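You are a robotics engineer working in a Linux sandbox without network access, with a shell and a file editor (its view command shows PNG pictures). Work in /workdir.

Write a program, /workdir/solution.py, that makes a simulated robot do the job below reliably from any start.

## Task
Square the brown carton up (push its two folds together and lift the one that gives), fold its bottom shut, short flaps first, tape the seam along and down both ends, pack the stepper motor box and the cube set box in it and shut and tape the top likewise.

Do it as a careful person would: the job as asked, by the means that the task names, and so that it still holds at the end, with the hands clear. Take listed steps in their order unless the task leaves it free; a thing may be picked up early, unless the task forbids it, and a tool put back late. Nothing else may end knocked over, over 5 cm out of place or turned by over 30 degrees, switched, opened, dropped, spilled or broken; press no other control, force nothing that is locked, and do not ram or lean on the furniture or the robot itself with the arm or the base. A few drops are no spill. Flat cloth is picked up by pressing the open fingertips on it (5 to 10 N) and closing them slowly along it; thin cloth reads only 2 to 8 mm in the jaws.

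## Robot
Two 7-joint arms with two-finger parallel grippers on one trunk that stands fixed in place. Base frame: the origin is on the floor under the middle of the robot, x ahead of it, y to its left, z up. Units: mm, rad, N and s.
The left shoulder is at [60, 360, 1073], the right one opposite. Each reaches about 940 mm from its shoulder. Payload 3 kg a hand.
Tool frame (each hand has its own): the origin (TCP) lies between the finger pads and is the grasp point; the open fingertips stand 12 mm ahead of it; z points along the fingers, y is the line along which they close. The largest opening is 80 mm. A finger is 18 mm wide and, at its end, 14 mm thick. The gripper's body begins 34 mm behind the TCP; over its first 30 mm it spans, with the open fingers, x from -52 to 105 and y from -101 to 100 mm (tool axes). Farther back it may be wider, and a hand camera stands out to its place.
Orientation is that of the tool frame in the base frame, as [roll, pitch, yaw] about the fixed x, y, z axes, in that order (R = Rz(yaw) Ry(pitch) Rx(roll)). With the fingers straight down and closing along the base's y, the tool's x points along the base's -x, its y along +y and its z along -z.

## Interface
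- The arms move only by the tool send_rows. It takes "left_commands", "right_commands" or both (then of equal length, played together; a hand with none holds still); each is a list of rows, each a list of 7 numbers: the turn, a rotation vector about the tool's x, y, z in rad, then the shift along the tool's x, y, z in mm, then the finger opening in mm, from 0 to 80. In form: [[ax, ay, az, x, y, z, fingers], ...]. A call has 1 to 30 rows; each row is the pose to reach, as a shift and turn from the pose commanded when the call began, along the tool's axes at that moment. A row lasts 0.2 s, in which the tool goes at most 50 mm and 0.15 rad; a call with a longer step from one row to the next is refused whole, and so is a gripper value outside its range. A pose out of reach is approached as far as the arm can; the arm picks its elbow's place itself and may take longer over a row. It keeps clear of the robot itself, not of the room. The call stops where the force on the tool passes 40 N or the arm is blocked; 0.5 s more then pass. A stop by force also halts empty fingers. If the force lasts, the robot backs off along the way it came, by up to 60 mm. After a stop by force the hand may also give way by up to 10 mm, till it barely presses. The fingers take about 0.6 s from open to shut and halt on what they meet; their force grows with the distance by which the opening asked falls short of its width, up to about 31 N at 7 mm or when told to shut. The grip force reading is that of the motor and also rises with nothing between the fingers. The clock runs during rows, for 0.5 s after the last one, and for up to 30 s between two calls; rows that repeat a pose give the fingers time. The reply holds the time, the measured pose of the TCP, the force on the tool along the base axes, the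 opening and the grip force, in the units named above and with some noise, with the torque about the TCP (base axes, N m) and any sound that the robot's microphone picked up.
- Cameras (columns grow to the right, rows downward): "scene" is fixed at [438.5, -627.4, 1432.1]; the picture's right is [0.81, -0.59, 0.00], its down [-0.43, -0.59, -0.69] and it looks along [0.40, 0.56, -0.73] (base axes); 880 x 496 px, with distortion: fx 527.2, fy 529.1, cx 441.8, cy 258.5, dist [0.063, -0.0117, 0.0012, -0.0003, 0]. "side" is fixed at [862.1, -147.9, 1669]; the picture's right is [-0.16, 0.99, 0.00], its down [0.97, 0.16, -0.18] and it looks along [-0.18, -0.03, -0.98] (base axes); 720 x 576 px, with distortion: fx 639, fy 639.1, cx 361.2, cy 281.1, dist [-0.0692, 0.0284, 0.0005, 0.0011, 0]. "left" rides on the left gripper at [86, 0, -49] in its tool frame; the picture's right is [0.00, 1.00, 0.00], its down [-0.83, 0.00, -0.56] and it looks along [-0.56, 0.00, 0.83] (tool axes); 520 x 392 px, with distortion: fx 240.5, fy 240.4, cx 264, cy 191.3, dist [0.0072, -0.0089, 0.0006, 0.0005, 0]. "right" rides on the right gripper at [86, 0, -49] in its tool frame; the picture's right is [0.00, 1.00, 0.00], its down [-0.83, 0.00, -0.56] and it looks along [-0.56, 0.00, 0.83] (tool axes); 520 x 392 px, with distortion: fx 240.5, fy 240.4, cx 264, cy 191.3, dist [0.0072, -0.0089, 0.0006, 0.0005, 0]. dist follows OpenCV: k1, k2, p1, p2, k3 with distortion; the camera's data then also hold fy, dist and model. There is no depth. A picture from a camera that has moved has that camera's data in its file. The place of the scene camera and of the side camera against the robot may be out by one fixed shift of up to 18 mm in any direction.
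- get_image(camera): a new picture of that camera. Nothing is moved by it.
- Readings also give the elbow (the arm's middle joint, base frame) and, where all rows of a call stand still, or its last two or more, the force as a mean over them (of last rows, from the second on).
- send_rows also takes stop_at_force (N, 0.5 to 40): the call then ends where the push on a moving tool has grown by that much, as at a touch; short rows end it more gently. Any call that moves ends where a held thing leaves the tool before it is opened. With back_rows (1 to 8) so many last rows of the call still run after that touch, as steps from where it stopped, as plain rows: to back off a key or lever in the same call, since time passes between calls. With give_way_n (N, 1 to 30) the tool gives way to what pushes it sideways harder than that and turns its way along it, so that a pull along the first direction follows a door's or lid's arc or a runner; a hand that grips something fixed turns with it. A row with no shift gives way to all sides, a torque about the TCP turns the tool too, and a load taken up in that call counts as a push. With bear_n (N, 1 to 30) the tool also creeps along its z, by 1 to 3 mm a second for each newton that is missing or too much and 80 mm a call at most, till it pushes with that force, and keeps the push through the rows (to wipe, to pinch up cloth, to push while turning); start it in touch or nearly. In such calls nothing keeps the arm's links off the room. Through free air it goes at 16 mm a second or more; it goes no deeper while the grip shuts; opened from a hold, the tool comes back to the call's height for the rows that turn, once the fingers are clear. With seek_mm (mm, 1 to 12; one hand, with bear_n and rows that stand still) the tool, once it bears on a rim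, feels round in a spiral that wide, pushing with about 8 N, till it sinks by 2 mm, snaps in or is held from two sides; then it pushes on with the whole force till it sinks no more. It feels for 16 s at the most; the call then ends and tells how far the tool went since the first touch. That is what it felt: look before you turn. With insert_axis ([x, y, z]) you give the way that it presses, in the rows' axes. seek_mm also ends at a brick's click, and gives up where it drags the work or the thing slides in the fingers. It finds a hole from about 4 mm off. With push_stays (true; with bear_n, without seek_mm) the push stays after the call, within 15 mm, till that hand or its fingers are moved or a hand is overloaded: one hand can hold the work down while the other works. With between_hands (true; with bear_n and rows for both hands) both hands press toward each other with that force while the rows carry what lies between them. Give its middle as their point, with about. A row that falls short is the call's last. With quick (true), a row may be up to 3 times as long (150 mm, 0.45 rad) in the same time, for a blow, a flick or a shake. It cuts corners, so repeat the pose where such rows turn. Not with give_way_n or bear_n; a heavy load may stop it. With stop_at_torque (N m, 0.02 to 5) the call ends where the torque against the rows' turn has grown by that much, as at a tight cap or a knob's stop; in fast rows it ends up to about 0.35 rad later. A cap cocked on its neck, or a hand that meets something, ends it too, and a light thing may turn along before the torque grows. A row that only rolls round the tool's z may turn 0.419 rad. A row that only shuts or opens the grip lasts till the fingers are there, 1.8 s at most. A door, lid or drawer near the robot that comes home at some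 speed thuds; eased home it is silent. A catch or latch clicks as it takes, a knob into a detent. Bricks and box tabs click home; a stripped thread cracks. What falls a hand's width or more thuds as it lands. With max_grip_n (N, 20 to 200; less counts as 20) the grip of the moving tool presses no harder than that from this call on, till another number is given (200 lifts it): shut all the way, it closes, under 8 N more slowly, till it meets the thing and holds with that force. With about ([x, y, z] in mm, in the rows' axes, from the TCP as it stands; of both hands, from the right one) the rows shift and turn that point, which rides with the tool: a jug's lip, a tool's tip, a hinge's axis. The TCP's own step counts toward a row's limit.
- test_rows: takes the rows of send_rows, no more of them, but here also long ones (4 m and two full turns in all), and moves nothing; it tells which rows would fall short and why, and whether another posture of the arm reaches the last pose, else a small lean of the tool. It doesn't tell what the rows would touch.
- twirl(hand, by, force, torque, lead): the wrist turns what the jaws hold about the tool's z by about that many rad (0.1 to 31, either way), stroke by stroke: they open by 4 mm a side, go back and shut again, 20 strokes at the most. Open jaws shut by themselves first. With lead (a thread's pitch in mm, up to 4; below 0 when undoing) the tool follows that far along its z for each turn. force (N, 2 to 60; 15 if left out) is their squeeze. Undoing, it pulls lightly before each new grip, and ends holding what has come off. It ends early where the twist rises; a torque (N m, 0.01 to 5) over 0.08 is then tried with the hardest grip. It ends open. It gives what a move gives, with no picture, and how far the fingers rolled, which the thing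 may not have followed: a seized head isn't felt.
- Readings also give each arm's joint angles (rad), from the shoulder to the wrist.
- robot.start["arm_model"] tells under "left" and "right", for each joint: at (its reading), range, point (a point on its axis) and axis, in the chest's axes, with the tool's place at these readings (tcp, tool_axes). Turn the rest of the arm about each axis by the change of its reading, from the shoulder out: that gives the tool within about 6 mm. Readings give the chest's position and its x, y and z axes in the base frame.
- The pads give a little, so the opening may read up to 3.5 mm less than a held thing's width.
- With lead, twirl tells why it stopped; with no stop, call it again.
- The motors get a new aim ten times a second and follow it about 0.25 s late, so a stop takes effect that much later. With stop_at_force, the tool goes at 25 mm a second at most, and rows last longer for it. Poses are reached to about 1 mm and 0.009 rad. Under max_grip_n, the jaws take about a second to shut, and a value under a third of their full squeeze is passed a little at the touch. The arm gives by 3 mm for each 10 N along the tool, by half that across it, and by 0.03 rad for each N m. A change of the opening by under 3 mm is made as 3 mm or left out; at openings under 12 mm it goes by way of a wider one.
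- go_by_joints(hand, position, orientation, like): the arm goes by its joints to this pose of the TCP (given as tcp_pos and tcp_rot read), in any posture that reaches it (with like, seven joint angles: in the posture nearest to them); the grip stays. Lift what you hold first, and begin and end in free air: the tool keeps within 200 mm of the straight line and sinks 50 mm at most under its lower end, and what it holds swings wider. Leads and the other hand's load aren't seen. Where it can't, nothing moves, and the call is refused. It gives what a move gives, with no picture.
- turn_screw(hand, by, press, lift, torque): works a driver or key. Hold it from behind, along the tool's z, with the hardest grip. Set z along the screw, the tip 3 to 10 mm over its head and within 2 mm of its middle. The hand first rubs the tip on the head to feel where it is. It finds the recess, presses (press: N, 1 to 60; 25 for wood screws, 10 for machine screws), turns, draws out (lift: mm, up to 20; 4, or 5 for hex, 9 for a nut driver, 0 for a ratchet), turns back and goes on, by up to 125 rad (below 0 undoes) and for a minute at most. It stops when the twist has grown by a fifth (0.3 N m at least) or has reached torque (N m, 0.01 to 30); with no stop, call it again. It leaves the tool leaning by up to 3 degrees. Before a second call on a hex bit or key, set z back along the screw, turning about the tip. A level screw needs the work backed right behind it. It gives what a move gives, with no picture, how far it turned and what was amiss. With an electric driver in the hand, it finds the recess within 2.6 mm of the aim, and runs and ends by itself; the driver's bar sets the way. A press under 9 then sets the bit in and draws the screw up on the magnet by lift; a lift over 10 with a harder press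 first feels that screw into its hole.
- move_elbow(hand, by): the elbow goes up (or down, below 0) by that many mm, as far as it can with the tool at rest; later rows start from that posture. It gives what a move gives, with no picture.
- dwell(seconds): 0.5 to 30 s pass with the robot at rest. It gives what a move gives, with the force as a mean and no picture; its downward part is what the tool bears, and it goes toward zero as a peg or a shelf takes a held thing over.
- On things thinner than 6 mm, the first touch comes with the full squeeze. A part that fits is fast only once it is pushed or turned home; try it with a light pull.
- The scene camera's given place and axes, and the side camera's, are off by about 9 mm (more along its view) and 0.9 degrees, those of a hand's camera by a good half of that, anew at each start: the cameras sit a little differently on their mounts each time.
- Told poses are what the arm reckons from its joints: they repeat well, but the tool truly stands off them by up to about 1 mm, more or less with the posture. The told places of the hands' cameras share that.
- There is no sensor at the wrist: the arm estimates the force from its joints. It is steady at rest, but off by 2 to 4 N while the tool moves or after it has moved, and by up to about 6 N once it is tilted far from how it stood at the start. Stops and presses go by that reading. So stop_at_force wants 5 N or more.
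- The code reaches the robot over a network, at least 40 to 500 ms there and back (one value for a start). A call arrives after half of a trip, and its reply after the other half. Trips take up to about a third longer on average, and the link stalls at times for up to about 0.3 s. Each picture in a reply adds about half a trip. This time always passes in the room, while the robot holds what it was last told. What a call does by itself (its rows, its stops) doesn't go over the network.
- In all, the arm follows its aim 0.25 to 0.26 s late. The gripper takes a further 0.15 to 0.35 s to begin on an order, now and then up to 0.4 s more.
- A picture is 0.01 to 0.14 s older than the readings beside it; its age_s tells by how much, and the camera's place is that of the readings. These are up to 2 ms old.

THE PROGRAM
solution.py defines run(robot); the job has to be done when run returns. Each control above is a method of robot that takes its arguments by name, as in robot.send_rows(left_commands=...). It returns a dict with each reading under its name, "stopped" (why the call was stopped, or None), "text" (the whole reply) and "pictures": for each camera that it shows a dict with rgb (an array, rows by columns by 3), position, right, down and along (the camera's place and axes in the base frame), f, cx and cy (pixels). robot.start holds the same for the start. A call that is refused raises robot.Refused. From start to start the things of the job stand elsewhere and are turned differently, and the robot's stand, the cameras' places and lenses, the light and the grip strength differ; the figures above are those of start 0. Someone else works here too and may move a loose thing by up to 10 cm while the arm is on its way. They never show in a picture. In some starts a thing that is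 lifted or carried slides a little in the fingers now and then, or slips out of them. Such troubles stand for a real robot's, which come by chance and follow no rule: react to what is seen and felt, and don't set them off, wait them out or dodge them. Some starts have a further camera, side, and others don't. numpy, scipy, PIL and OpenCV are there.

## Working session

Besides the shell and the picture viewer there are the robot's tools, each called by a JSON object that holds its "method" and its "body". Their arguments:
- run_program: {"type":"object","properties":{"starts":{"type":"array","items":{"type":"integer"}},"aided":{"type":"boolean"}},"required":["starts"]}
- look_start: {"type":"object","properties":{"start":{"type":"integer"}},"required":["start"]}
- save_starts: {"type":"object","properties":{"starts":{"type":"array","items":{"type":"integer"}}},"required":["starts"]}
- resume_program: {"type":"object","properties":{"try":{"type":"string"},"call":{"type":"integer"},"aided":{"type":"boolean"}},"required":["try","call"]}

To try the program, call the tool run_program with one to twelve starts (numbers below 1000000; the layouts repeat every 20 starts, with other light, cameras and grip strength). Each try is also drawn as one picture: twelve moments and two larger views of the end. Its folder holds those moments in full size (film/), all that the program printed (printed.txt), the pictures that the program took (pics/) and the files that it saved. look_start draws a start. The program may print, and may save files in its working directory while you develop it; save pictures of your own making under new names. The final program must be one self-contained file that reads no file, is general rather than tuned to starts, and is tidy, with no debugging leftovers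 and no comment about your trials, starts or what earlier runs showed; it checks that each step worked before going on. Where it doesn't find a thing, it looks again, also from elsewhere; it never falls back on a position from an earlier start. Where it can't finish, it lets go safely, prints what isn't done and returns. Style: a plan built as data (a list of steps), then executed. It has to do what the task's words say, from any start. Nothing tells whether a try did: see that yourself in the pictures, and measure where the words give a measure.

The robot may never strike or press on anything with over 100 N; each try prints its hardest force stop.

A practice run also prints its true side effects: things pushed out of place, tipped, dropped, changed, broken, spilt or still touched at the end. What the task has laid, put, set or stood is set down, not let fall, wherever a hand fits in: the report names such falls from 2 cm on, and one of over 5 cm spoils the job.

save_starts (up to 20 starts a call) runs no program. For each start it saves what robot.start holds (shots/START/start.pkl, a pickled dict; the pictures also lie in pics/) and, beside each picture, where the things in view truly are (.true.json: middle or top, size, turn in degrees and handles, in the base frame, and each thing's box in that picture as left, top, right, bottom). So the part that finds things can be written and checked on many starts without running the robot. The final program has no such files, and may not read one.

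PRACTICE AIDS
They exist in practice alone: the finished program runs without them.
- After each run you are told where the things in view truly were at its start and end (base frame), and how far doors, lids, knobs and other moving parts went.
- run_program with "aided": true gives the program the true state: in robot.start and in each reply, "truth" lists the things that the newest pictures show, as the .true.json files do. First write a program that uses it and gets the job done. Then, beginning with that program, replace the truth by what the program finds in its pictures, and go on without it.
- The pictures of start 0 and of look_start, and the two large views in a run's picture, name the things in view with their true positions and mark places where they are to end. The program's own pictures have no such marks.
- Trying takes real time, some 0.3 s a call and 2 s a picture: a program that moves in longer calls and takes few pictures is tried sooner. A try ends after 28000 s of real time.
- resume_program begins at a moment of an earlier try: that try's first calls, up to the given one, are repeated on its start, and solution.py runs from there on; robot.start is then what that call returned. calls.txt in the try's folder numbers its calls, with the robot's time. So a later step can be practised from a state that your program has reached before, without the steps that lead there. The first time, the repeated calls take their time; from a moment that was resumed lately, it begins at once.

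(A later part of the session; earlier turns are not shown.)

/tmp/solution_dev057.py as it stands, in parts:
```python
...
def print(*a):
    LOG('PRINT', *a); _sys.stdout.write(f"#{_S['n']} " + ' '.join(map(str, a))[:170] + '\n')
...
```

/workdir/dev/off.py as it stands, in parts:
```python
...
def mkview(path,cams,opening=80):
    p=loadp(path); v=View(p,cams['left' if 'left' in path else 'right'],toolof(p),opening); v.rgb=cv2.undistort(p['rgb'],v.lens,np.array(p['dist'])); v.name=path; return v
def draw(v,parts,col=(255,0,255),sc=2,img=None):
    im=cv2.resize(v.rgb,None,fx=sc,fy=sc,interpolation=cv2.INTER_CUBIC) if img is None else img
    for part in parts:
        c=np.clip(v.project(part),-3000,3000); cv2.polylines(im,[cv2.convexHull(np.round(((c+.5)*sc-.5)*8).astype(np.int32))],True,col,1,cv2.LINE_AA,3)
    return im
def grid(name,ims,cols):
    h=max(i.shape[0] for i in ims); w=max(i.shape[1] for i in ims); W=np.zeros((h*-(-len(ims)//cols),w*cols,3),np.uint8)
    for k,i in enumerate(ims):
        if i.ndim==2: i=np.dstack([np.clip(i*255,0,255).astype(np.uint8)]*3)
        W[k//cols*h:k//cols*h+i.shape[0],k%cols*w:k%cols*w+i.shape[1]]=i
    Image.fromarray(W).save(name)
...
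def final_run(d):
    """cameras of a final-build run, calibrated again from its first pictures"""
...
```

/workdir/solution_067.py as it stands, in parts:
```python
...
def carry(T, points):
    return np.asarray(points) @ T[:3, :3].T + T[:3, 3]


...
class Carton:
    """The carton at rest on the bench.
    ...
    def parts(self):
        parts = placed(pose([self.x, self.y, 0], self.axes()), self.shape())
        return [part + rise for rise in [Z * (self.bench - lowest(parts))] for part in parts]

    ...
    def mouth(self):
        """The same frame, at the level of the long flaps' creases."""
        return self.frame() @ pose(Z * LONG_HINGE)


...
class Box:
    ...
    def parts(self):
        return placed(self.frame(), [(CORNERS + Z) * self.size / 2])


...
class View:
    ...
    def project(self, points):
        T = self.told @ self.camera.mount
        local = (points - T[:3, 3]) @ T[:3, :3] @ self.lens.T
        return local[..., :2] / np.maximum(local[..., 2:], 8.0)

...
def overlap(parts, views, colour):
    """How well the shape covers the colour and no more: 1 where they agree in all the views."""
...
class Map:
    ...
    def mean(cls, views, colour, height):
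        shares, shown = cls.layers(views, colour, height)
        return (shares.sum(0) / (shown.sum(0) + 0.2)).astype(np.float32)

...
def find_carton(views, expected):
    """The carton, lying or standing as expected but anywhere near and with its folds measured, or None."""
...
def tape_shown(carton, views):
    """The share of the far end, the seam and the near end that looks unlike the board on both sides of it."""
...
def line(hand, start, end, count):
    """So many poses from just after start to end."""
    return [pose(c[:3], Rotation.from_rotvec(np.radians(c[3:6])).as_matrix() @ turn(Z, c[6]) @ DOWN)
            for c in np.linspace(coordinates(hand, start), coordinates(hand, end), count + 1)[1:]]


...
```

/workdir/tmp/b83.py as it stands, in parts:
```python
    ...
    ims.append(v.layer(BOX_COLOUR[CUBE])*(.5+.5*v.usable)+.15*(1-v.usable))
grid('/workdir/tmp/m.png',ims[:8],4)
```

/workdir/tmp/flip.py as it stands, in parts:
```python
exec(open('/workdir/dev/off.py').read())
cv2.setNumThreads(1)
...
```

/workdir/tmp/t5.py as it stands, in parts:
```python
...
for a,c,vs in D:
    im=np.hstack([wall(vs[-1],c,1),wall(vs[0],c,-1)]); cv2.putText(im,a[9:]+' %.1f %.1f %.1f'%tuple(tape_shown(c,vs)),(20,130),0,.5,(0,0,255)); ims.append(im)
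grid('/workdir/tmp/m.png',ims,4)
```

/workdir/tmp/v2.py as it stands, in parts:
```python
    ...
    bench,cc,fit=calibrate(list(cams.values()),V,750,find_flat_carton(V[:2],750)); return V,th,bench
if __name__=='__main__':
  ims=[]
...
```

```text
truly, parts that move: brown carton back wall turns from 90 (shut) to 0 (open) degrees: 178 at the start, 45 to 178 on the way, 92.3 at the end; brown carton right wall turns from 90 (shut) to 0 (open) degrees: 2 at the start, 2 to 135 on the way, 87.7 at the end; brown carton back bottom flap turns from 90 (shut) to 0 (open) degrees: 0 at the start, -51.7 to 90.5 on the way, 90 at the end; brown carton right bottom flap turns from 90 (shut) to 0 (open) degrees: -0 at the start, -0 to 157.6 on the way, 89.7 at the end; brown carton back top flap turns from 90 (shut) to 0 (open) degrees: 0 at the start, -72 to 91.2 on the way, 90.1 at the end; brown carton right top flap turns from 90 (shut) to 0 (open) degrees: -0 at the start, -0 to 119.9 on the way, 90 at the end; brown carton front bottom flap turns from 90 (shut) to 0 (open) degrees: 0 at the start, -53.7 to 90.5 on the way, 90 at the end; brown carton left wall turns from 90 (shut) to 0 (open) degrees: 2 at the start, 2 to 135 on the way, 87.7 at the end
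The carton is packed, shut and taped.

start 91: the program ran to its end; ended at 1451 s after 747 calls; force stops 0; side effects: none; picture: runs/067_start91/film.png
truly, at the start (base frame, mm): brown carton middle [728.0, -37.0, 742.0], turned -101.0 degrees; stepper motor box middle [777.0, 125.0, 765.0], turned 148.0 degrees; brown carton inside top [689.0, -29.0, 813.0], turned -101.0 degrees; cube set box middle [738.0, 232.0, 755.0], turned -112.0 degrees; brown carton back bottom flap middle [621.0, -158.0, 751.0], turned to 0.0 degrees (shut 90.0, open 0.0); brown carton right bottom flap middle [619.0, -189.0, 744.0], turned to -0.0 degrees (shut 90.0, open 0.0); brown carton back wall middle [701.0, -174.0, 751.0], turned to 178.0 degrees (shut 90.0, open 0.0); brown carton right wall middle [695.0, -204.0, 744.0], turned to 2.0 degrees (shut 90.0, open 0.0); brown carton front bottom flap middle [648.0, -21.0, 742.0], turned to 0.0 degrees (shut 90.0, open 0.0); brown carton left bottom flap middle [658.0, 8.0, 748.0], turned to 0.0 degrees (shut 90.0, open 0.0); brown carton right top flap middle [771.0, -219.0, 744.0], turned to -0.0 degrees (shut 90.0, open 0.0); brown carton back top flap middle [780.0, -190.0, 751.0], turned to 0.0 degrees (shut 90.0, open 0.0); brown carton left wall middle [734.0, -8.0, 748.0], turned to 2.0 degrees (shut 90.0, open 0.0); red tape gun middle [739.0, -426.0, 769.0], turned 11.0 degrees
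truly, at the end (base frame, mm): brown carton middle [689.0, 11.0, 787.0], turned -12.0 degrees; stepper motor box middle [639.0, -54.0, 772.0], turned -12.0 degrees; brown carton inside top [673.0, -59.0, 748.0], turned -12.0 degrees; cube set box middle [712.0, -75.0, 762.0], turned 168.0 degrees; brown carton back top flap middle [672.0, -96.0, 833.0], turned to 90.1 degrees (shut 90.0, open 0.0); brown carton back wall middle [664.0, -131.0, 787.0], turned to 92.7 degrees (shut 90.0, open 0.0); brown carton left top flap middle [612.0, -44.0, 829.0], turned to 90.0 degrees (shut 90.0, open 0.0); red tape gun middle [750.0, -423.0, 769.0], turned 11.0 degrees; brown carton left wall middle [577.0, -39.0, 787.0], turned to 87.3 degrees (shut 90.0, open 0.0); brown carton right top flap middle [741.0, -75.0, 829.0], turned to 90.0 degrees (shut 90.0, open 0.0)
truly, parts that move: brown carton back bottom flap turns from 90 (shut) to 0 (open) degrees: 0 at the start, -50.9 to 90.5 on the way, 90 at the end; brown carton right bottom flap turns from 90 (shut) to 0 (open) degrees: -0 at the start, -0 to 157.4 on the way, 89.7 at the end; brown carton back wall turns from 90 (shut) to 0 (open) degrees: 178 at the start, 45 to 178 on the way, 92.7 at the end; brown carton right wall turns from 90 (shut) to 0 (open) degrees: 2 at the start, 2 to 135 on the way, 87.3 at the end; brown carton front bottom flap turns from 90 (shut) to 0 (open) degrees: 0 at the start, -52.8 to 90.5 on the way, 90 at the end; brown carton left bottom flap turns from 90 (shut) to 0 (open) degrees: 0 at the start, 0 to 156.7 on the way, 89.7 at the end; brown carton right top flap turns from 90 (shut) to 0 (open) degrees: -0 at the start, -0 to 124.9 on the way, 90 at the end; brown carton back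 top flap turns from 90 (shut) to 0 (open) degrees: 0 at the start, -67.3 to 91.3 on the way, 90.1 at the end
Trouble (move the boxes out of the way): the fingers met something over the stepper motor box.
Trouble (tape the bottom): the tape gun has slid in the jaws.
Trouble (check the bottom tape): the tape does not cover the seam and both ends.
Trouble (check the bottom tape): the tape does not cover the seam and both ends.
The carton is packed, shut and taped.

start 92: the program ran to its end; ended at 1123 s after 569 calls; force stops 0; side effects: none; picture: runs/067_start92/film.png
truly, at the start (base frame, mm): brown carton middle [686.0, -71.0, 742.0], turned -63.0 degrees; stepper motor box middle [896.0, -38.0, 765.0], turned -93.0 degrees; brown carton inside top [650.0, -89.0, 813.0], turned -63.0 degrees; cube set box middle [822.0, 106.0, 755.0], turned 92.0 degrees; brown carton front bottom flap middle [613.0, -108.0, 742.0], turned to 0.0 degrees (shut 90.0, open 0.0); brown carton back bottom flap middle [677.0, -233.0, 751.0], turned to 0.0 degrees (shut 90.0, open 0.0); brown carton left bottom flap middle [603.0, -80.0, 748.0], turned to 0.0 degrees (shut 90.0, open 0.0); brown carton left top flap middle [741.0, -9.0, 748.0], turned to 0.0 degrees (shut 90.0, open 0.0); brown carton left wall middle [672.0, -44.0, 748.0], turned to 2.0 degrees (shut 90.0, open 0.0); brown carton front top flap middle [758.0, -34.0, 742.0], turned to 0.0 degrees (shut 90.0, open 0.0); brown carton back wall middle [749.0, -196.0, 751.0], turned to 178.0 degrees (shut 90.0, open 0.0)
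truly, at the end (base frame, mm): brown carton middle [698.0, 6.0, 787.0], turned -14.0 degrees; stepper motor box middle [645.0, -56.0, 772.0], turned 165.0 degrees; brown carton inside top [681.0, -63.0, 748.0], turned -14.0 degrees; cube set box middle [723.0, -79.0, 762.0], turned 165.0 degrees; brown carton back top flap middle [676.0, -107.0, 855.0], turned to 52.7 degrees (shut 90.0, open 0.0); brown carton back wall middle [669.0, -134.0, 787.0], turned to 92.7 degrees (shut 90.0, open 0.0); brown carton left top flap middle [620.0, -46.0, 830.0], turned to 88.7 degrees (shut 90.0, open 0.0); brown carton left wall middle [585.0, -39.0, 787.0], turned to 87.3 degrees (shut 90.0, open 0.0); brown carton right top flap middle [748.0, -82.0, 830.0], turned to 88.7 degrees (shut 90.0, open 0.0)
truly, parts that move: brown carton front bottom flap turns from 90 (shut) to 0 (open) degrees: 0 at the start, -55.8 to 90.5 on the way, 90.1 at the end; brown carton back bottom flap turns from 90 (shut) to 0 (open) degrees: 0 at the start, -53.5 to 90.5 on the way, 90.1 at the end; brown carton left bottom flap turns from 90 (shut) to 0 (open) degrees: 0 at the start, 0 to 158.1 on the way, 89.7 at the end; brown carton left top flap turns from 90 (shut) to 0 (open) degrees: 0 at the start, 0 to 115.7 on the way, 88.7 at the end; brown carton left wall turns from 90 (shut) to 0 (open) degrees: 2 at the start, 2 to 135 on the way, 87.3 at the end; brown carton front top flap turns from 90 (shut) to 0 (open) degrees: 0 at the start, -69 to 90.3 on the way, 52.9 at the end; brown carton back wall turns from 90 (shut) to 0 (open) degrees: 178 at the start, 45 to 178 on the way, 92.7 at the end; brown carton back top flap turns from 90 (shut) to 0 (open) degrees: 0 at the start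, -69.4 to 91.2 on the way, 52.7 at the end
Trouble (move the boxes out of the way): the stepper motor box is not where it was.
Trouble (tape the top): the carton is not where it was.
Trouble (tape the top): the carton is not where it was.
Trouble (tape the top): the carton is not where it was.
Trouble (tape the top): the carton is not where it was.
Trouble (tape the top): the carton is not where it was.
Trouble (tape the top): the carton is not where it was.
Not done: tape the top; leave the gun in its place again; check the top tape.

start 93: the program ran to its end; ended at 1122 s after 504 calls; force stops 1, the hardest at 42 N; side effects: none; picture: runs/067_start93/film.png
truly, at the start (base frame, mm): brown carton middle [782.0, -232.0, 742.0], turned -112.0 degrees; stepper motor box middle [784.0, 151.0, 765.0], turned 9.0 degrees; brown carton inside top [745.0, -217.0, 813.0], turned -112.0 degrees; cube set box middle [754.0, 25.0, 755.0], turned -82.0 degrees; brown carton back bottom flap middle [654.0, -331.0, 751.0], turned to 0.0 degrees (shut 90.0, open 0.0); brown carton right bottom flap middle [646.0, -361.0, 744.0], turned to -0.0 degrees (shut 90.0, open 0.0); brown carton front bottom flap middle [706.0, -201.0, 742.0], turned to 0.0 degrees (shut 90.0, open 0.0); brown carton back wall middle [730.0, -362.0, 751.0], turned to 178.0 degrees (shut 90.0, open 0.0); brown carton left bottom flap middle [721.0, -175.0, 748.0], turned to 0.0 degrees (shut 90.0, open 0.0); brown carton right wall middle [718.0, -390.0, 744.0], turned to 2.0 degrees (shut 90.0, open 0.0)
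truly, at the end (base frame, mm): brown carton middle [688.0, 11.0, 787.0], turned -13.0 degrees; stepper motor box middle [636.0, -56.0, 772.0], turned 167.0 degrees; brown carton inside top [671.0, -59.0, 748.0], turned -13.0 degrees; cube set box middle [714.0, -76.0, 762.0], turned 167.0 degrees; brown carton back top flap middle [670.0, -96.0, 833.0], turned to 90.1 degrees (shut 90.0, open 0.0); brown carton back wall middle [662.0, -130.0, 787.0], turned to 92.7 degrees (shut 90.0, open 0.0); brown carton left top flap middle [610.0, -43.0, 829.0], turned to 90.0 degrees (shut 90.0, open 0.0); brown carton left wall middle [575.0, -37.0, 787.0], turned to 87.3 degrees (shut 90.0, open 0.0); brown carton right top flap middle [739.0, -76.0, 829.0], turned to 90.0 degrees (shut 90.0, open 0.0)
truly, parts that move: brown carton back bottom flap turns from 90 (shut) to 0 (open) degrees: 0 at the start, -52.4 to 90.5 on the way, 90 at the end; brown carton right bottom flap turns from 90 (shut) to 0 (open) degrees: -0 at the start, -0 to 157.6 on the way, 89.7 at the end; brown carton front bottom flap turns from 90 (shut) to 0 (open) degrees: 0 at the start, -52.2 to 90.5 on the way, 90 at the end; brown carton back wall turns from 90 (shut) to 0 (open) degrees: 178 at the start, 45 to 178 on the way, 92.7 at the end; brown carton left bottom flap turns from 90 (shut) to 0 (open) degrees: 0 at the start, 0 to 156.2 on the way, 89.7 at the end; brown carton right wall turns from 90 (shut) to 0 (open) degrees: 2 at the start, 2 to 135 on the way, 87.3 at the end; brown carton right top flap turns from 90 (shut) to 0 (open) degrees: -0 at the start, -0 to 124.2 on the way, 90 at the end; brown carton back top flap turns from 90 (shut) to 0 (open) degrees: 0 at the start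, -71.5 to 91.3 on the way, 90.1 at the end
Trouble (move the boxes out of the way): stopped in row 3 (left hand): the force on the tool passed its limit at 42 N (the readings are from after the stop).
The carton is packed, shut and taped.

start 94: the program ran to its end; ended at 1292 s after 562 calls; force stops 0; side effects: none; picture: runs/067_start94/film.png
truly, at the start (base frame, mm): brown carton middle [755.0, -320.0, 742.0], turned -83.0 degrees; stepper motor box middle [873.0, -94.0, 765.0], turned -151.0 degrees; brown carton inside top [715.0, -325.0, 813.0], turned -83.0 degrees; cube set box middle [748.0, -68.0, 755.0], turned 29.0 degrees; brown carton left bottom flap middle [674.0, -300.0, 748.0], turned to 0.0 degrees (shut 90.0, open 0.0); brown carton front bottom flap middle [674.0, -331.0, 742.0], turned to 0.0 degrees (shut 90.0, open 0.0); brown carton back bottom flap middle [691.0, -469.0, 751.0], turned to 0.0 degrees (shut 90.0, open 0.0); brown carton left wall middle [751.0, -291.0, 748.0], turned to 2.0 degrees (shut 90.0, open 0.0); brown carton right bottom flap middle [699.0, -499.0, 744.0], turned to -0.0 degrees (shut 90.0, open 0.0)
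truly, at the end (base frame, mm): brown carton middle [705.0, 0.0, 856.0], turned 172.0 degrees; stepper motor box middle [793.0, 252.0, 765.0], turned -180.0 degrees; brown carton inside top [695.0, -71.0, 896.0], turned 172.0 degrees; cube set box middle [600.0, 252.0, 755.0], turned 1.0 degrees; brown carton back wall middle [678.0, -141.0, 856.0], turned to 92.6 degrees (shut 90.0, open 0.0); brown carton back bottom flap middle [683.0, -106.0, 902.0], turned to 90.1 degrees (shut 90.0, open 0.0); brown carton right bottom flap middle [626.0, -62.0, 895.0], turned to 95.5 degrees (shut 90.0, open 0.0); brown carton right wall middle [591.0, -56.0, 856.0], turned to 87.4 degrees (shut 90.0, open 0.0); brown carton back top flap middle [678.0, -141.0, 775.0], turned to 0.6 degrees (shut 90.0, open 0.0); brown carton front bottom flap middle [700.0, -35.0, 902.0], turned to 90.4 degrees (shut 90.0, open 0.0); brown carton left bottom flap middle [757.0, -79.0, 896.0], turned to 92.9 degrees (shut 90.0, open 0.0); brown carton right top flap middle [591.0, -56.0, 779.0], turned to 0.0 degrees (shut 90.0, open 0.0)
truly, parts that move: brown carton left bottom flap turns from 90 (shut) to 0 (open) degrees: 0 at the start, 0 to 153.7 on the way, 92.9 at the end; brown carton front bottom flap turns from 90 (shut) to 0 (open) degrees: 0 at the start, -52.1 to 90.4 on the way, 90.4 at the end; brown carton back bottom flap turns from 90 (shut) to 0 (open) degrees: 0 at the start, -50.6 to 90.5 on the way, 90.1 at the end; brown carton left wall turns from 90 (shut) to 0 (open) degrees: 2 at the start, 2 to 135 on the way, 87.4 at the end; brown carton right bottom flap turns from 90 (shut) to 0 (open) degrees: -0 at the start, -0 to 157.9 on the way, 95.5 at the end; brown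 carton back wall turns from 90 (shut) to 0 (open) degrees: 178 at the start, 45 to 178 on the way, 92.6 at the end; brown carton back top flap turns from 90 (shut) to 0 (open) degrees: 0 at the start, -1.3 to 1.5 on the way, 0.6 at the end; brown carton front top flap turns from 90 (shut) to 0 (open) degrees: 0 at the start, -0.8 to 4.6 on the way, 0.9 at the end
Trouble (check the bottom tape): the tape does not cover the seam and both ends.
Trouble (check the bottom tape): the tape does not cover the seam and both ends.
Trouble (check the bottom tape): the tape does not cover the seam and both ends.
Trouble (check the bottom tape): the tape does not cover the seam and both ends.
Not done: check the bottom tape; turn the carton over; spread the long top flaps; pack the stepper motor box; pack the cube set box; fold the short top flaps; fold the long top flaps; ready the gun for the top; tape the top; leave the gun in its place again; check the top tape.

start 95: the program ran to its end; ended at 1058 s after 495 calls; force stops 0; side effects: none; picture: runs/067_start95/film.png
truly, at the start (base frame, mm): brown carton middle [693.0, -51.0, 742.0], turned -97.0 degrees; stepper motor box middle [727.0, 267.0, 765.0], turned -92.0 degrees; brown carton inside top [653.0, -46.0, 813.0], turned -97.0 degrees; cube set box middle [880.0, 78.0, 755.0], turned 52.0 degrees; brown carton back bottom flap middle [595.0, -180.0, 751.0], turned to 0.0 degrees (shut 90.0, open 0.0); brown carton back wall middle [675.0, -190.0, 751.0], turned to 178.0 degrees (shut 90.0, open 0.0); brown carton front bottom flap middle [612.0, -41.0, 742.0], turned to 0.0 degrees (shut 90.0, open 0.0); brown carton left bottom flap middle [619.0, -12.0, 748.0], turned to 0.0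 degrees (shut 90.0, open 0.0); brown carton back top flap middle [756.0, -200.0, 751.0], turned to 0.0 degrees (shut 90.0, open 0.0); brown carton left wall middle [696.0, -21.0, 748.0], turned to 2.0 degrees (shut 90.0, open 0.0); brown carton front top flap middle [773.0, -61.0, 742.0], turned to 0.0 degrees (shut 90.0, open 0.0); brown carton left top flap middle [773.0, -31.0, 748.0], turned to 0.0 degrees (shut 90.0, open 0.0)
truly, at the end (base frame, mm): brown carton middle [690.0, 12.0, 787.0], turned -12.0 degrees; stepper motor box middle [640.0, -54.0, 772.0], turned 168.0 degrees; brown carton inside top [675.0, -59.0, 748.0], turned -12.0 degrees; cube set box middle [717.0, -73.0, 762.0], turned -11.0 degrees; brown carton back top flap middle [674.0, -95.0, 833.0], turned to 90.1 degrees (shut 90.0, open 0.0); brown carton back wall middle [666.0, -130.0, 787.0], turned to 92.7 degrees (shut 90.0, open 0.0); brown carton left top flap middle [614.0, -44.0, 829.0], turned to 90.0 degrees (shut 90.0, open 0.0); brown carton left wall middle [579.0, -38.0, 787.0], turned to 87.3 degrees (shut 90.0, open 0.0)
truly, parts that move: brown carton back bottom flap turns from 90 (shut) to 0 (open) degrees: 0 at the start, -50.4 to 90.5 on the way, 90 at the end; brown carton back wall turns from 90 (shut) to 0 (open) degrees: 178 at the start, 45 to 178 on the way, 92.7 at the end; brown carton front bottom flap turns from 90 (shut) to 0 (open) degrees: 0 at the start, -53.6 to 90.5 on the way, 90 at the end; brown carton left bottom flap turns from 90 (shut) to 0 (open) degrees: 0 at the start, 0 to 154.7 on the way, 89.7 at the end; brown carton back top flap turns from 90 (shut) to 0 (open) degrees: 0 at the start, -68.4 to 91.3 on the way, 90.1 at the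 end; brown carton left wall turns from 90 (shut) to 0 (open) degrees: 2 at the start, 2 to 135 on the way, 87.3 at the end; brown carton front top flap turns from 90 (shut) to 0 (open) degrees: 0 at the start, -64.7 to 90.3 on the way, 90.3 at the end; brown carton left top flap turns from 90 (shut) to 0 (open) degrees: 0 at the start, 0 to 113.9 on the way, 90 at the end
The carton is packed, shut and taped.
```

```bash
cd /workdir; for s in 94 91 92; do ls runs/067_start$s/pics | grep png | sed 's/.png//;s/_left/l/;s/_right/r/' | sort -n | tr '\n' ' '; echo; echo; done; cat > tmp/t2.py <<'EOF'
exec(open('/workdir/dev/off.py').read())
def wall(v,c,sgn):
    m=c.mouth(); ys=np.arange(-70,70,.66); zs=np.arange(10,-100,-.66)
    P=np.stack(np.broadcast_arrays(np.full((len(zs),1),103.3*sgn),ys[None],zs[:,None]),-1)
    px=v.project(carry(m,P)); im=cv2.remap(v.rgb,px[...,0].astype('f4'),px[...,1].astype('f4'),cv2.INTER_CUBIC)
    im=np.clip((im.astype(float)-im.mean())*2.2+128,0,255).astype('u1')
    for z in range(0,-100,-20): cv2.line(im,(0,int((10-z)*1.5)),(12,int((10-z)*1.5)),(255,255,0),1)
    return im
def checks(run):
    cams,flat,fs=final_run(run); kind=''.join(f.split('_')[-1][0] for f in fs); out=[]
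    import re
    for m in re.finditer('r{6,}((lr){1,2})',kind):
        for k in range(m.start(1),m.end(1),2): out.append([mkview(f,cams) for f in fs[k:k+2]])
    return flat,out
if __name__=='__main__':
  ims=[]
  for run in sys.argv[1:]:
    flat,cs=checks(run)
    for vs in cs:
        res=[]
        for other in (0,90):
            c=find_carton(vs,Carton(flat.bench,690,-70,-10.5,90,(90,90,90,90),other,0,0))
            if c: res.append((overlap(c.parts(),vs,'card'),c))
        if not res: print(run,vs[0].name[-13:],'none'); continue
        c=max(res,key=lambda r:r[0])[1]; t=tape_shown(c,vs)
        print(run,vs[0].name[-13:],np.round([c.x,c.y,c.yaw,c.wall,*c.flaps,c.other_flaps]),np.round(t,2))
        im=np.hstack([wall(vs[-1],c,1),wall(vs[0],c,-1)]); cv2.putText(im,run[9:]+':'+vs[0].name[-12:-9]+' %.1f %.1f %.1f'%tuple(t),(20,160),0,.5,(0,0,255)); ims.append(im)
  grid('/workdir/tmp/m.png',ims,4)
EOF
python tmp/t2.py 067_start94 067_start91
```

```text
000_scene 000_side 000l 000r 003l 004r 008l 009r 013l 014r 017l 018r 022l 023r 027l 028r 036r 039r 046l 059l 065r 078l 085l 098l 107r 111r 119l 120r 126l 127r 149l 151r 158r 168l 169r 175l 176r 182l 183r 189l 190r 199l 200r 206l 207r 217l 218r 224r 232l 233r 245l 246r 248l 253r 257r 260r 262r 276r 287r 302r 306r 317r 325l 326r 329l 330r 336l 337r 340r 347l 351r 355r 358r 361r 374r 385r 402r 405r 417r 423l 424r 427l 428r 434l 435r 438r 445l 449r 453r 456r 458r 472r 482r 497r 500r 512r 518l 519r 522l 523r 529l 530r 533r 539l 544r 548r 551r 553r 566r 577r 590r 593r 605r 611l 612r 615l 616r 

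000_scene 000_side 000l 000r 003l 004r 008l 009r 012l 013r 017l 018r 021l 022r 026l 027r 035l 038l 044l 057l 063l 074l 075r 079l 082l 088l 101l 107l 119l 126l 127r 131r 138l 139r 145l 146r 167l 168r 175r 186l 187r 193l 194r 199l 200r 206l 207r 216l 217r 222l 223r 234l 235r 241r 249l 250r 261l 262r 265l 269r 273r 277r 280r 281r 284r 296l 297r 300r 307l 312r 316r 319r 321r 338r 349r 363r 366r 378r 385l 386r 389l 390r 397l 398r 401r 407l 411r 415r 419r 421r 436r 447r 461r 464r 475r 482l 483r 486l 487r 493l 494r 497r 503l 507r 512r 515r 517r 532r 543r 556r 560r 571r 577l 578r 583l 584r 596l 597r 599l 600r 611l 612r 618l 619r 624l 625r 631l 634l 639l 652l 658l 661l 666l 678l 683l 684r 691l 692r 697l 700r 708l 717l 718r 724r 730l 734r 739r 742r 744r 758r 769r 782r 785r 796r 802l 803r 

000_scene 000_side 000l 000r 003l 004r 008l 009r 012l 013r 017l 018r 021l 022r 026l 027r 035r 038l 047r 056l 057r 061r 064l 072r 085l 091l 104l 108l 115l 121l 133l 140l 141r 145r 152l 153r 156r 163l 164r 170l 171r 192l 193r 200r 210l 211r 217l 218r 223l 224r 230l 231r 240l 241r 246l 247r 258l 259r 265r 273l 274r 285l 286r 288l 293r 297r 300r 303r 317r 327r 342r 345r 357r 364l 365r 372l 373r 384l 385r 388l 389r 400l 401r 407l 408r 413l 414r 420l 423l 428l 440l 446l 450l 455l 466l 472l 473r 480l 481r 486l 489r 497l 506l 507r 514r 520l 521r 529l 530r 533r 539l 540r 549l 550r 553r 559l 560r 568l 569r 572r 579l 580r 588l 589r 592r 598l 599r 608l 609r 612r 618l 619r 

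067_start94 /325_left.png [685. -70. -10.  88.  85.  83.  86.  92.   0.] [0.6 1.  1. ]
067_start94 /329_left.png [685. -70. -10.  88.  88.  90.  87.  83.   0.] [0.2 1.  1. ]
067_start94 /423_left.png [687. -70.  -9.  88.  85.  83.  86.  93.   0.] [0.6 1.  1. ]
067_start94 /427_left.png [687. -70.  -9.  88.  86.  90.  87.  83.   0.] [0.2 1.  1. ]
067_start94 /518_left.png [688. -69.  -9.  88.  85.  83.  86.  92.   0.] [0.6 1.  1. ]
067_start94 /522_left.png [688. -70.  -9.  88.  87.  90.  86.  84.   0.] [0.2 1.  1. ]
067_start94 /611_left.png [690. -70.  -8.  88.  85.  82.  86.  92.   0.] [0.6 1.  1. ]
067_start94 /615_left.png [689. -70.  -8.  88.  87.  90.  86.  84.   0.] [0.2 1.  1. ]
067_start91 /296_left.png [685. -68. -10.  89.  52.  91.  52.  91.   0.] [0.   0.96 0.  ]
067_start91 /385_left.png [687. -67. -10.  89.  86.  91.  90.  82.   0.] [0.1  0.58 1.  ]
067_start91 /389_left.png [687. -67. -10.  88.  84.  81.  87.  83.   0.] [0.  0.6 1. ]
067_start91 /482_left.png [688. -67.  -9.  88.  85.  91.  86.  83.   0.] [0.7 1.  1. ]
067_start91 /486_left.png [687. -67.  -9.  88.  84.  81.  87.  90.   0.] [0.8 1.  1. ]
067_start91 /577_left.png [689. -68.  -8.  88.  85.  84.  85.  82.   0.] [0.7 1.  1. ]
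067_start91 /583_left.png [687. -65.  -8.  88.  77.  90. 179.  90.   0.] [0.   0.12 0.5 ]
067_start91 /802_left.png [676. -60. -12.  92.  84.  92.  90.  93.  90.] [1. 1. 1.]
```

View /workdir/tmp/m.png

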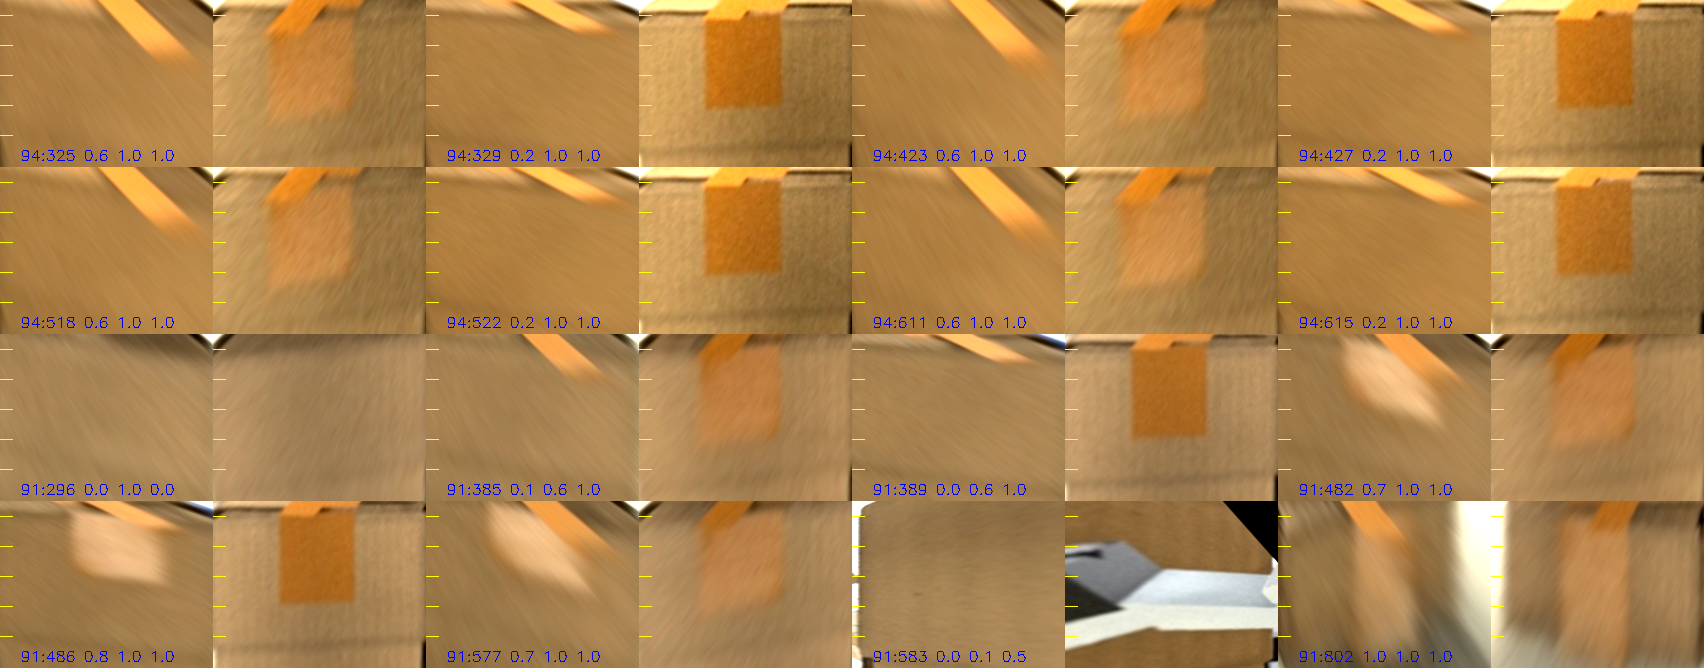

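```bash
cd /workdir; cat exp/once.py; python b.py last=11 extra=exp/once.py; cat > tmp/c92.py <<'EOF'
exec(open('/workdir/dev/off.py').read())
cams,flat,fs=final_run('067_start92'); print(flat,[k.mount[:3,3] for k in cams.values()])
d='/workdir/runs/067_start92/pics/'; ims=[]
for a,b,h in (('506_left','507_right','520_left'),('520_left','521_right','529_left'),('529_left','530_right','539_left'),('549_left','550_right','559_left'),('608_left','609_right','618_left')):
    vs=[mkview(d+n+'.png',cams) for n in (a,b)]
    c=find_carton(vs,Carton(flat.bench,683,-63,-14,88,(52,90,52,90),90,0,0)); print(a,c and np.round([c.x,c.y,c.yaw,c.wall,*c.flaps]))
    ims+=[draw(v,c.parts() if c else [],sc=1) for v in vs]
grid('/workdir/tmp/m.png',ims[:8],4)
EOF
python tmp/c92.py; grep -n "def centre_carton" -A40 fin/g_carton.py fin/h_flaps.py | cut -d: -f2- | cut -c1-140 | head -60
```

```text
PLAN[11] = Step('check the bottom tape', check_tape, tries=1)
Carton(bench=np.float64(738.609592565534), x=np.float64(718.3501615176573), y=np.float64(-132.1199366500473), yaw=np.float64(-62.98548845478548), wall=2.3, flaps=(0, 0, 0, 0), other_flaps=0, roll=90, pitch=0) [array([ -3.16,  -2.27, -10.62]), array([ 4.83, -4.02, -3.81])]
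506_left [685. -63. -14.  91.  52.  92.  55.  89.]
520_left [685. -63.  -9.  90.  52.  90.  53.  90.]
529_left [685. -63. -14.  91.  52.  92.  55.  90.]
549_left [685. -63. -14.  91.  52.  92.  55.  90.]
608_left [685. -63. -14.  91.  52.  92.  55.  89.]
151:def centre_carton(job, turned=0, slack=5):
fin/g_carton.py-152-    """Bring the standing carton to the station, turned by so much more, unless it is nearly there."""
fin/g_carton.py-153-    x, y, yaw = np.add(job.station(), (0, 0, turned))

 -10, 'right': 5})
fin/g_carton.py-156-
fin/g_carton.py-157-

fin/g_carton.py-159-    """Roll the carton onto its end, then onto its taped bottom."""
fin/g_carton.py-160-    x, y, yaw = job.station()

fin/g_carton.py-162-        job.carton = replace(job.carton, flaps=(0, 0, 0, 0), other_flaps=90, wall=90, pitch=180)

fin/g_carton.py-164-        on_end = replace(job.carton, x=x + 10, y=-45, yaw=-4, pitch=270)
 -53, 'right': -35})

fin/g_carton.py-167-        upright = replace(job.carton, x=x - 6, y=y + 6, yaw=yaw, pitch=360)
 -60, 'right': -52})

fin/g_carton.py-170-        raise Trouble('the carton has not rolled over')
fin/g_carton.py-171-
fin/g_carton.py-172-
```

View /workdir/tmp/m.png

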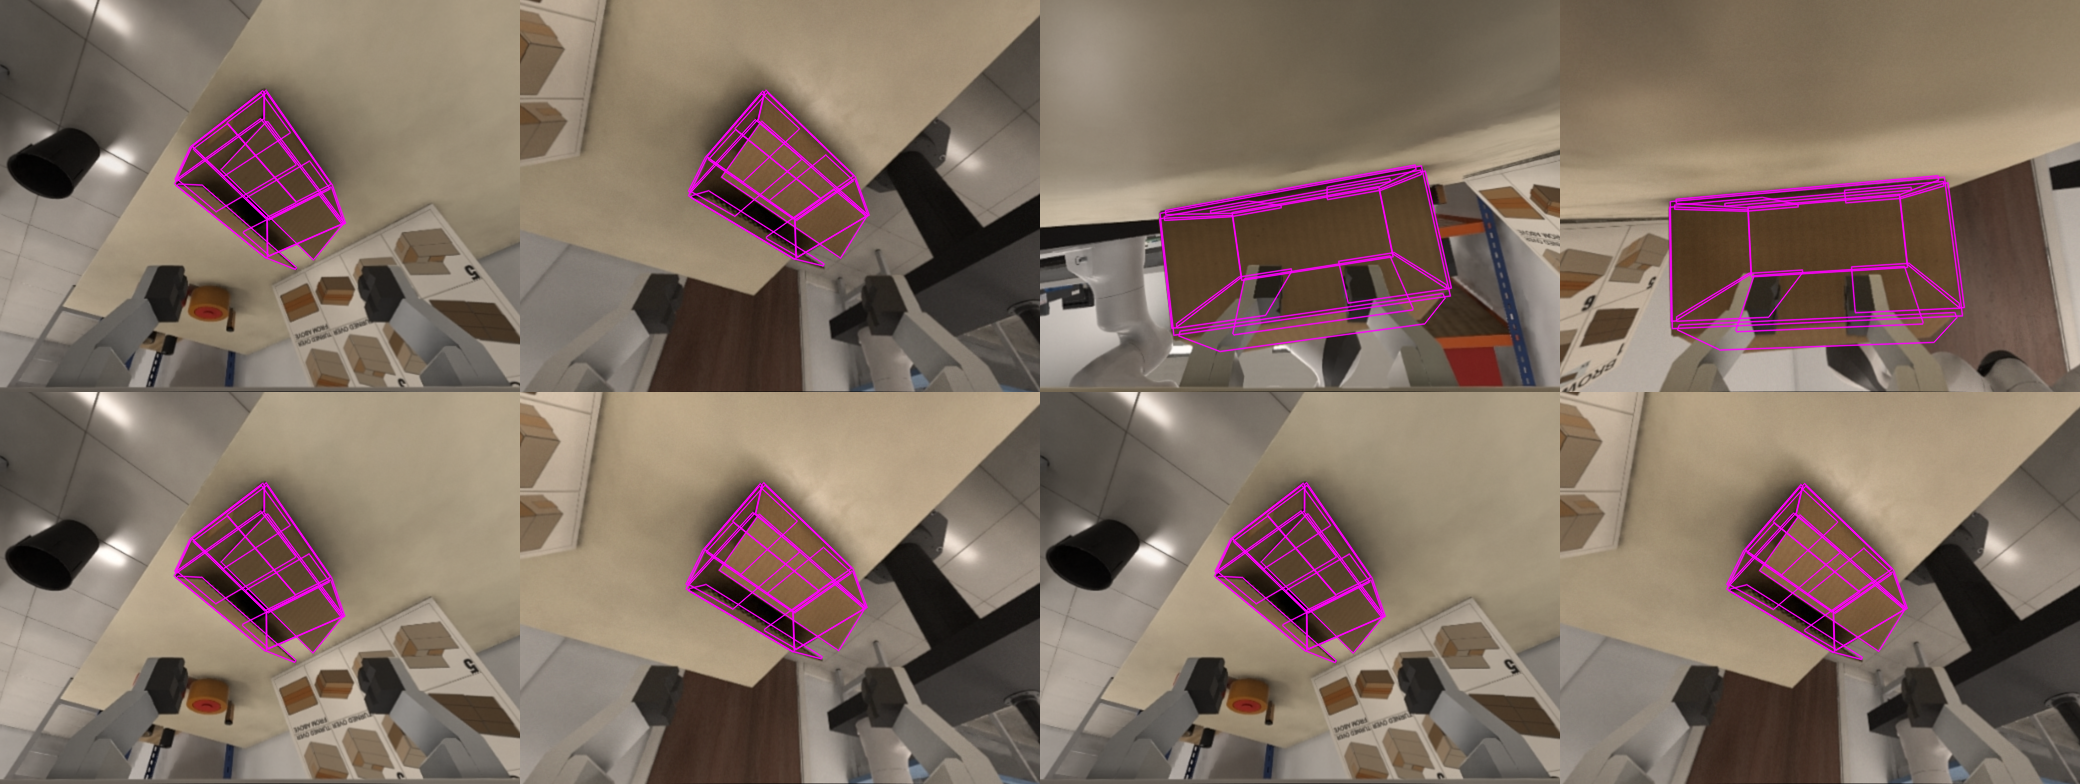

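{"method": "run_program", "body": {"starts": [94,91], "aided": true}}

```text
start 94: the program ran to its end; ended at 638 s after 272 calls; force stops 0; side effects: none; picture: runs/068_start94/film.png
truly, at the start (base frame, mm): brown carton middle [755.0, -320.0, 742.0], turned -83.0 degrees; stepper motor box middle [873.0, -94.0, 765.0], turned -151.0 degrees; brown carton inside top [715.0, -325.0, 813.0], turned -83.0 degrees; cube set box middle [748.0, -68.0, 755.0], turned 29.0 degrees; brown carton left bottom flap middle [674.0, -300.0, 748.0], turned to 0.0 degrees (shut 90.0, open 0.0); brown carton front bottom flap middle [674.0, -331.0, 742.0], turned to 0.0 degrees (shut 90.0, open 0.0); brown carton back bottom flap middle [691.0, -469.0, 751.0], turned to 0.0 degrees (shut 90.0, open 0.0); brown carton left wall middle [751.0, -291.0, 748.0], turned to 2.0 degrees (shut 90.0, open 0.0); brown carton right bottom flap middle [699.0, -499.0, 744.0], turned to -0.0 degrees (shut 90.0, open 0.0)
truly, at the end (base frame, mm): brown carton middle [703.0, -11.0, 856.0], turned 168.0 degrees; stepper motor box middle [793.0, 252.0, 765.0], turned 180.0 degrees; brown carton inside top [689.0, -81.0, 896.0], turned 168.0 degrees; cube set box middle [599.0, 252.0, 755.0], turned 0.0 degrees; brown carton back wall middle [667.0, -150.0, 856.0], turned to 92.7 degrees (shut 90.0, open 0.0); brown carton back bottom flap middle [675.0, -115.0, 902.0], turned to 90.2 degrees (shut 90.0, open 0.0); brown carton right bottom flap middle [620.0, -68.0, 895.0], turned to 95.7 degrees (shut 90.0, open 0.0); brown carton right wall middle [586.0, -59.0, 856.0], turned to 87.3 degrees (shut 90.0, open 0.0); brown carton back top flap middle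 [667.0, -150.0, 775.0], turned to 0.4 degrees (shut 90.0, open 0.0); brown carton left bottom flap middle [751.0, -93.0, 896.0], turned to 94.3 degrees (shut 90.0, open 0.0); brown carton front bottom flap middle [696.0, -46.0, 902.0], turned to 90.4 degrees (shut 90.0, open 0.0); brown carton right top flap middle [586.0, -59.0, 779.0], turned to 0.0 degrees (shut 90.0, open 0.0); brown carton left wall middle [785.0, -102.0, 856.0], turned to 87.3 degrees (shut 90.0, open 0.0)
truly, parts that move: brown carton left bottom flap turns from 90 (shut) to 0 (open) degrees: 0 at the start, 0 to 155.6 on the way, 94.3 at the end; brown carton front bottom flap turns from 90 (shut) to 0 (open) degrees: 0 at the start, -50.7 to 90.5 on the way, 90.4 at the end; brown carton back bottom flap turns from 90 (shut) to 0 (open) degrees: 0 at the start, -52.4 to 90.5 on the way, 90.2 at the end; brown carton left wall turns from 90 (shut) to 0 (open) degrees: 2 at the start, 2 to 135 on the way, 87.3 at the end; brown carton right bottom flap turns from 90 (shut) to 0 (open) degrees: -0 at the start, -0 to 157.9 on the way, 95.7 at the end; brown carton back wall turns from 90 (shut) to 0 (open) degrees: 178 at the start, 45 to 178 on the way, 92.7 at the end; brown carton back top flap turns from 90 (shut) to 0 (open) degrees: 0 at the start, -1.2 to 1.1 on the way, 0.4 at the end; brown carton front top flap turns from 90 (shut) to 0 (open) degrees: 0 at the start, -0.1 to 4.6 on the way, 0.8 at the end
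#269 Trouble (check the bottom tape): the tape does not cover the seam and both ends.
#272 Not done: check the bottom tape; turn the carton over; spread the long top flaps; pack the stepper motor box; pack the cube set box; fold the short top flaps; fold the lo

start 91: the program ran to its end; ended at 631 s after 332 calls; force stops 0; side effects: none; picture: runs/068_start91/film.png
truly, at the start (base frame, mm): brown carton middle [728.0, -37.0, 742.0], turned -101.0 degrees; stepper motor box middle [777.0, 125.0, 765.0], turned 148.0 degrees; brown carton inside top [689.0, -29.0, 813.0], turned -101.0 degrees; cube set box middle [738.0, 232.0, 755.0], turned -112.0 degrees; brown carton back bottom flap middle [621.0, -158.0, 751.0], turned to 0.0 degrees (shut 90.0, open 0.0); brown carton right bottom flap middle [619.0, -189.0, 744.0], turned to -0.0 degrees (shut 90.0, open 0.0); brown carton back wall middle [701.0, -174.0, 751.0], turned to 178.0 degrees (shut 90.0, open 0.0); brown carton right wall middle [695.0, -204.0, 744.0], turned to 2.0 degrees (shut 90.0, open 0.0); brown carton front bottom flap middle [648.0, -21.0, 742.0], turned to 0.0 degrees (shut 90.0, open 0.0); brown carton left bottom flap middle [658.0, 8.0, 748.0], turned to 0.0 degrees (shut 90.0, open 0.0); brown carton right top flap middle [771.0, -219.0, 744.0], turned to -0.0 degrees (shut 90.0, open 0.0); brown carton back top flap middle [780.0, -190.0, 751.0], turned to 0.0 degrees (shut 90.0, open 0.0); brown carton left wall middle [734.0, -8.0, 748.0], turned to 2.0 degrees (shut 90.0, open 0.0); red tape gun middle [739.0, -426.0, 769.0], turned 11.0 degrees
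truly, at the end (base frame, mm): brown carton middle [702.0, -1.0, 856.0], turned 170.0 degrees; stepper motor box middle [793.0, 347.0, 765.0], turned 180.0 degrees; brown carton inside top [689.0, -72.0, 896.0], turned 170.0 degrees; cube set box middle [596.0, 347.0, 755.0], turned 180.0 degrees; brown carton back bottom flap middle [687.0, -117.0, 925.0], turned to 50.0 degrees (shut 90.0, open 0.0); brown carton back wall middle [683.0, -143.0, 856.0], turned to 87.6 degrees (shut 90.0, open 0.0); brown carton right bottom flap middle [627.0, -59.0, 895.0], turned to 95.2 degrees (shut 90.0, open 0.0); brown carton right wall middle [592.0, -55.0, 856.0], turned to 92.4 degrees (shut 90.0, open 0.0); red tape gun middle [743.0, -425.0, 769.0], turned 11.0 degrees; brown carton front bottom flap middle [697.0, -29.0, 923.0], turned to 53.3 degrees (shut 90.0, open 0.0); brown carton back top flap middle [683.0, -143.0, 775.0], turned to 0.8 degrees (shut 90.0, open 0.0); brown carton left bottom flap middle [757.0, -85.0, 896.0], turned to 93.6 degrees (shut 90.0, open 0.0); brown carton right top flap middle [592.0, -54.0, 779.0], turned to 0.0 degrees (shut 90.0, open 0.0)
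truly, parts that move: brown carton back bottom flap turns from 90 (shut) to 0 (open) degrees: 0 at the start, -51 to 90.5 on the way, 50 at the end; brown carton right bottom flap turns from 90 (shut) to 0 (open) degrees: -0 at the start, -0 to 157.4 on the way, 95.2 at the end; brown carton back wall turns from 90 (shut) to 0 (open) degrees: 178 at the start, 45 to 178 on the way, 87.6 at the end; brown carton right wall turns from 90 (shut) to 0 (open) degrees: 2 at the start, 2 to 135 on the way, 92.4 at the end; brown carton front bottom flap turns from 90 (shut) to 0 (open) degrees: 0 at the start, -53.5 to 90.6 on the way, 53.3 at the end; brown carton left bottom flap turns from 90 (shut) to 0 (open) degrees: 0 at the start, 0 to 154.8 on the way, 93.6 at the end; brown carton right top flap turns from 90 (shut) to 0 (open) degrees: -0 at the start, -0 to -0 on the way, 0 at the end; brown carton back top flap turns from 90 (shut) to 0 (open) degrees: 0 at the start, -1.1 to 1.7 on the way, 0.8 at the end
#203 Trouble (tape the bottom): the tape gun has slid in the jaws.
#329 Trouble (check the bottom tape): the tape does not cover the seam and both ends.
#332 Not done: check the bottom tape; turn the carton over; spread the long top flaps; pack the stepper motor box; pack the cube set box; fold the short top flaps; fold the lo
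```

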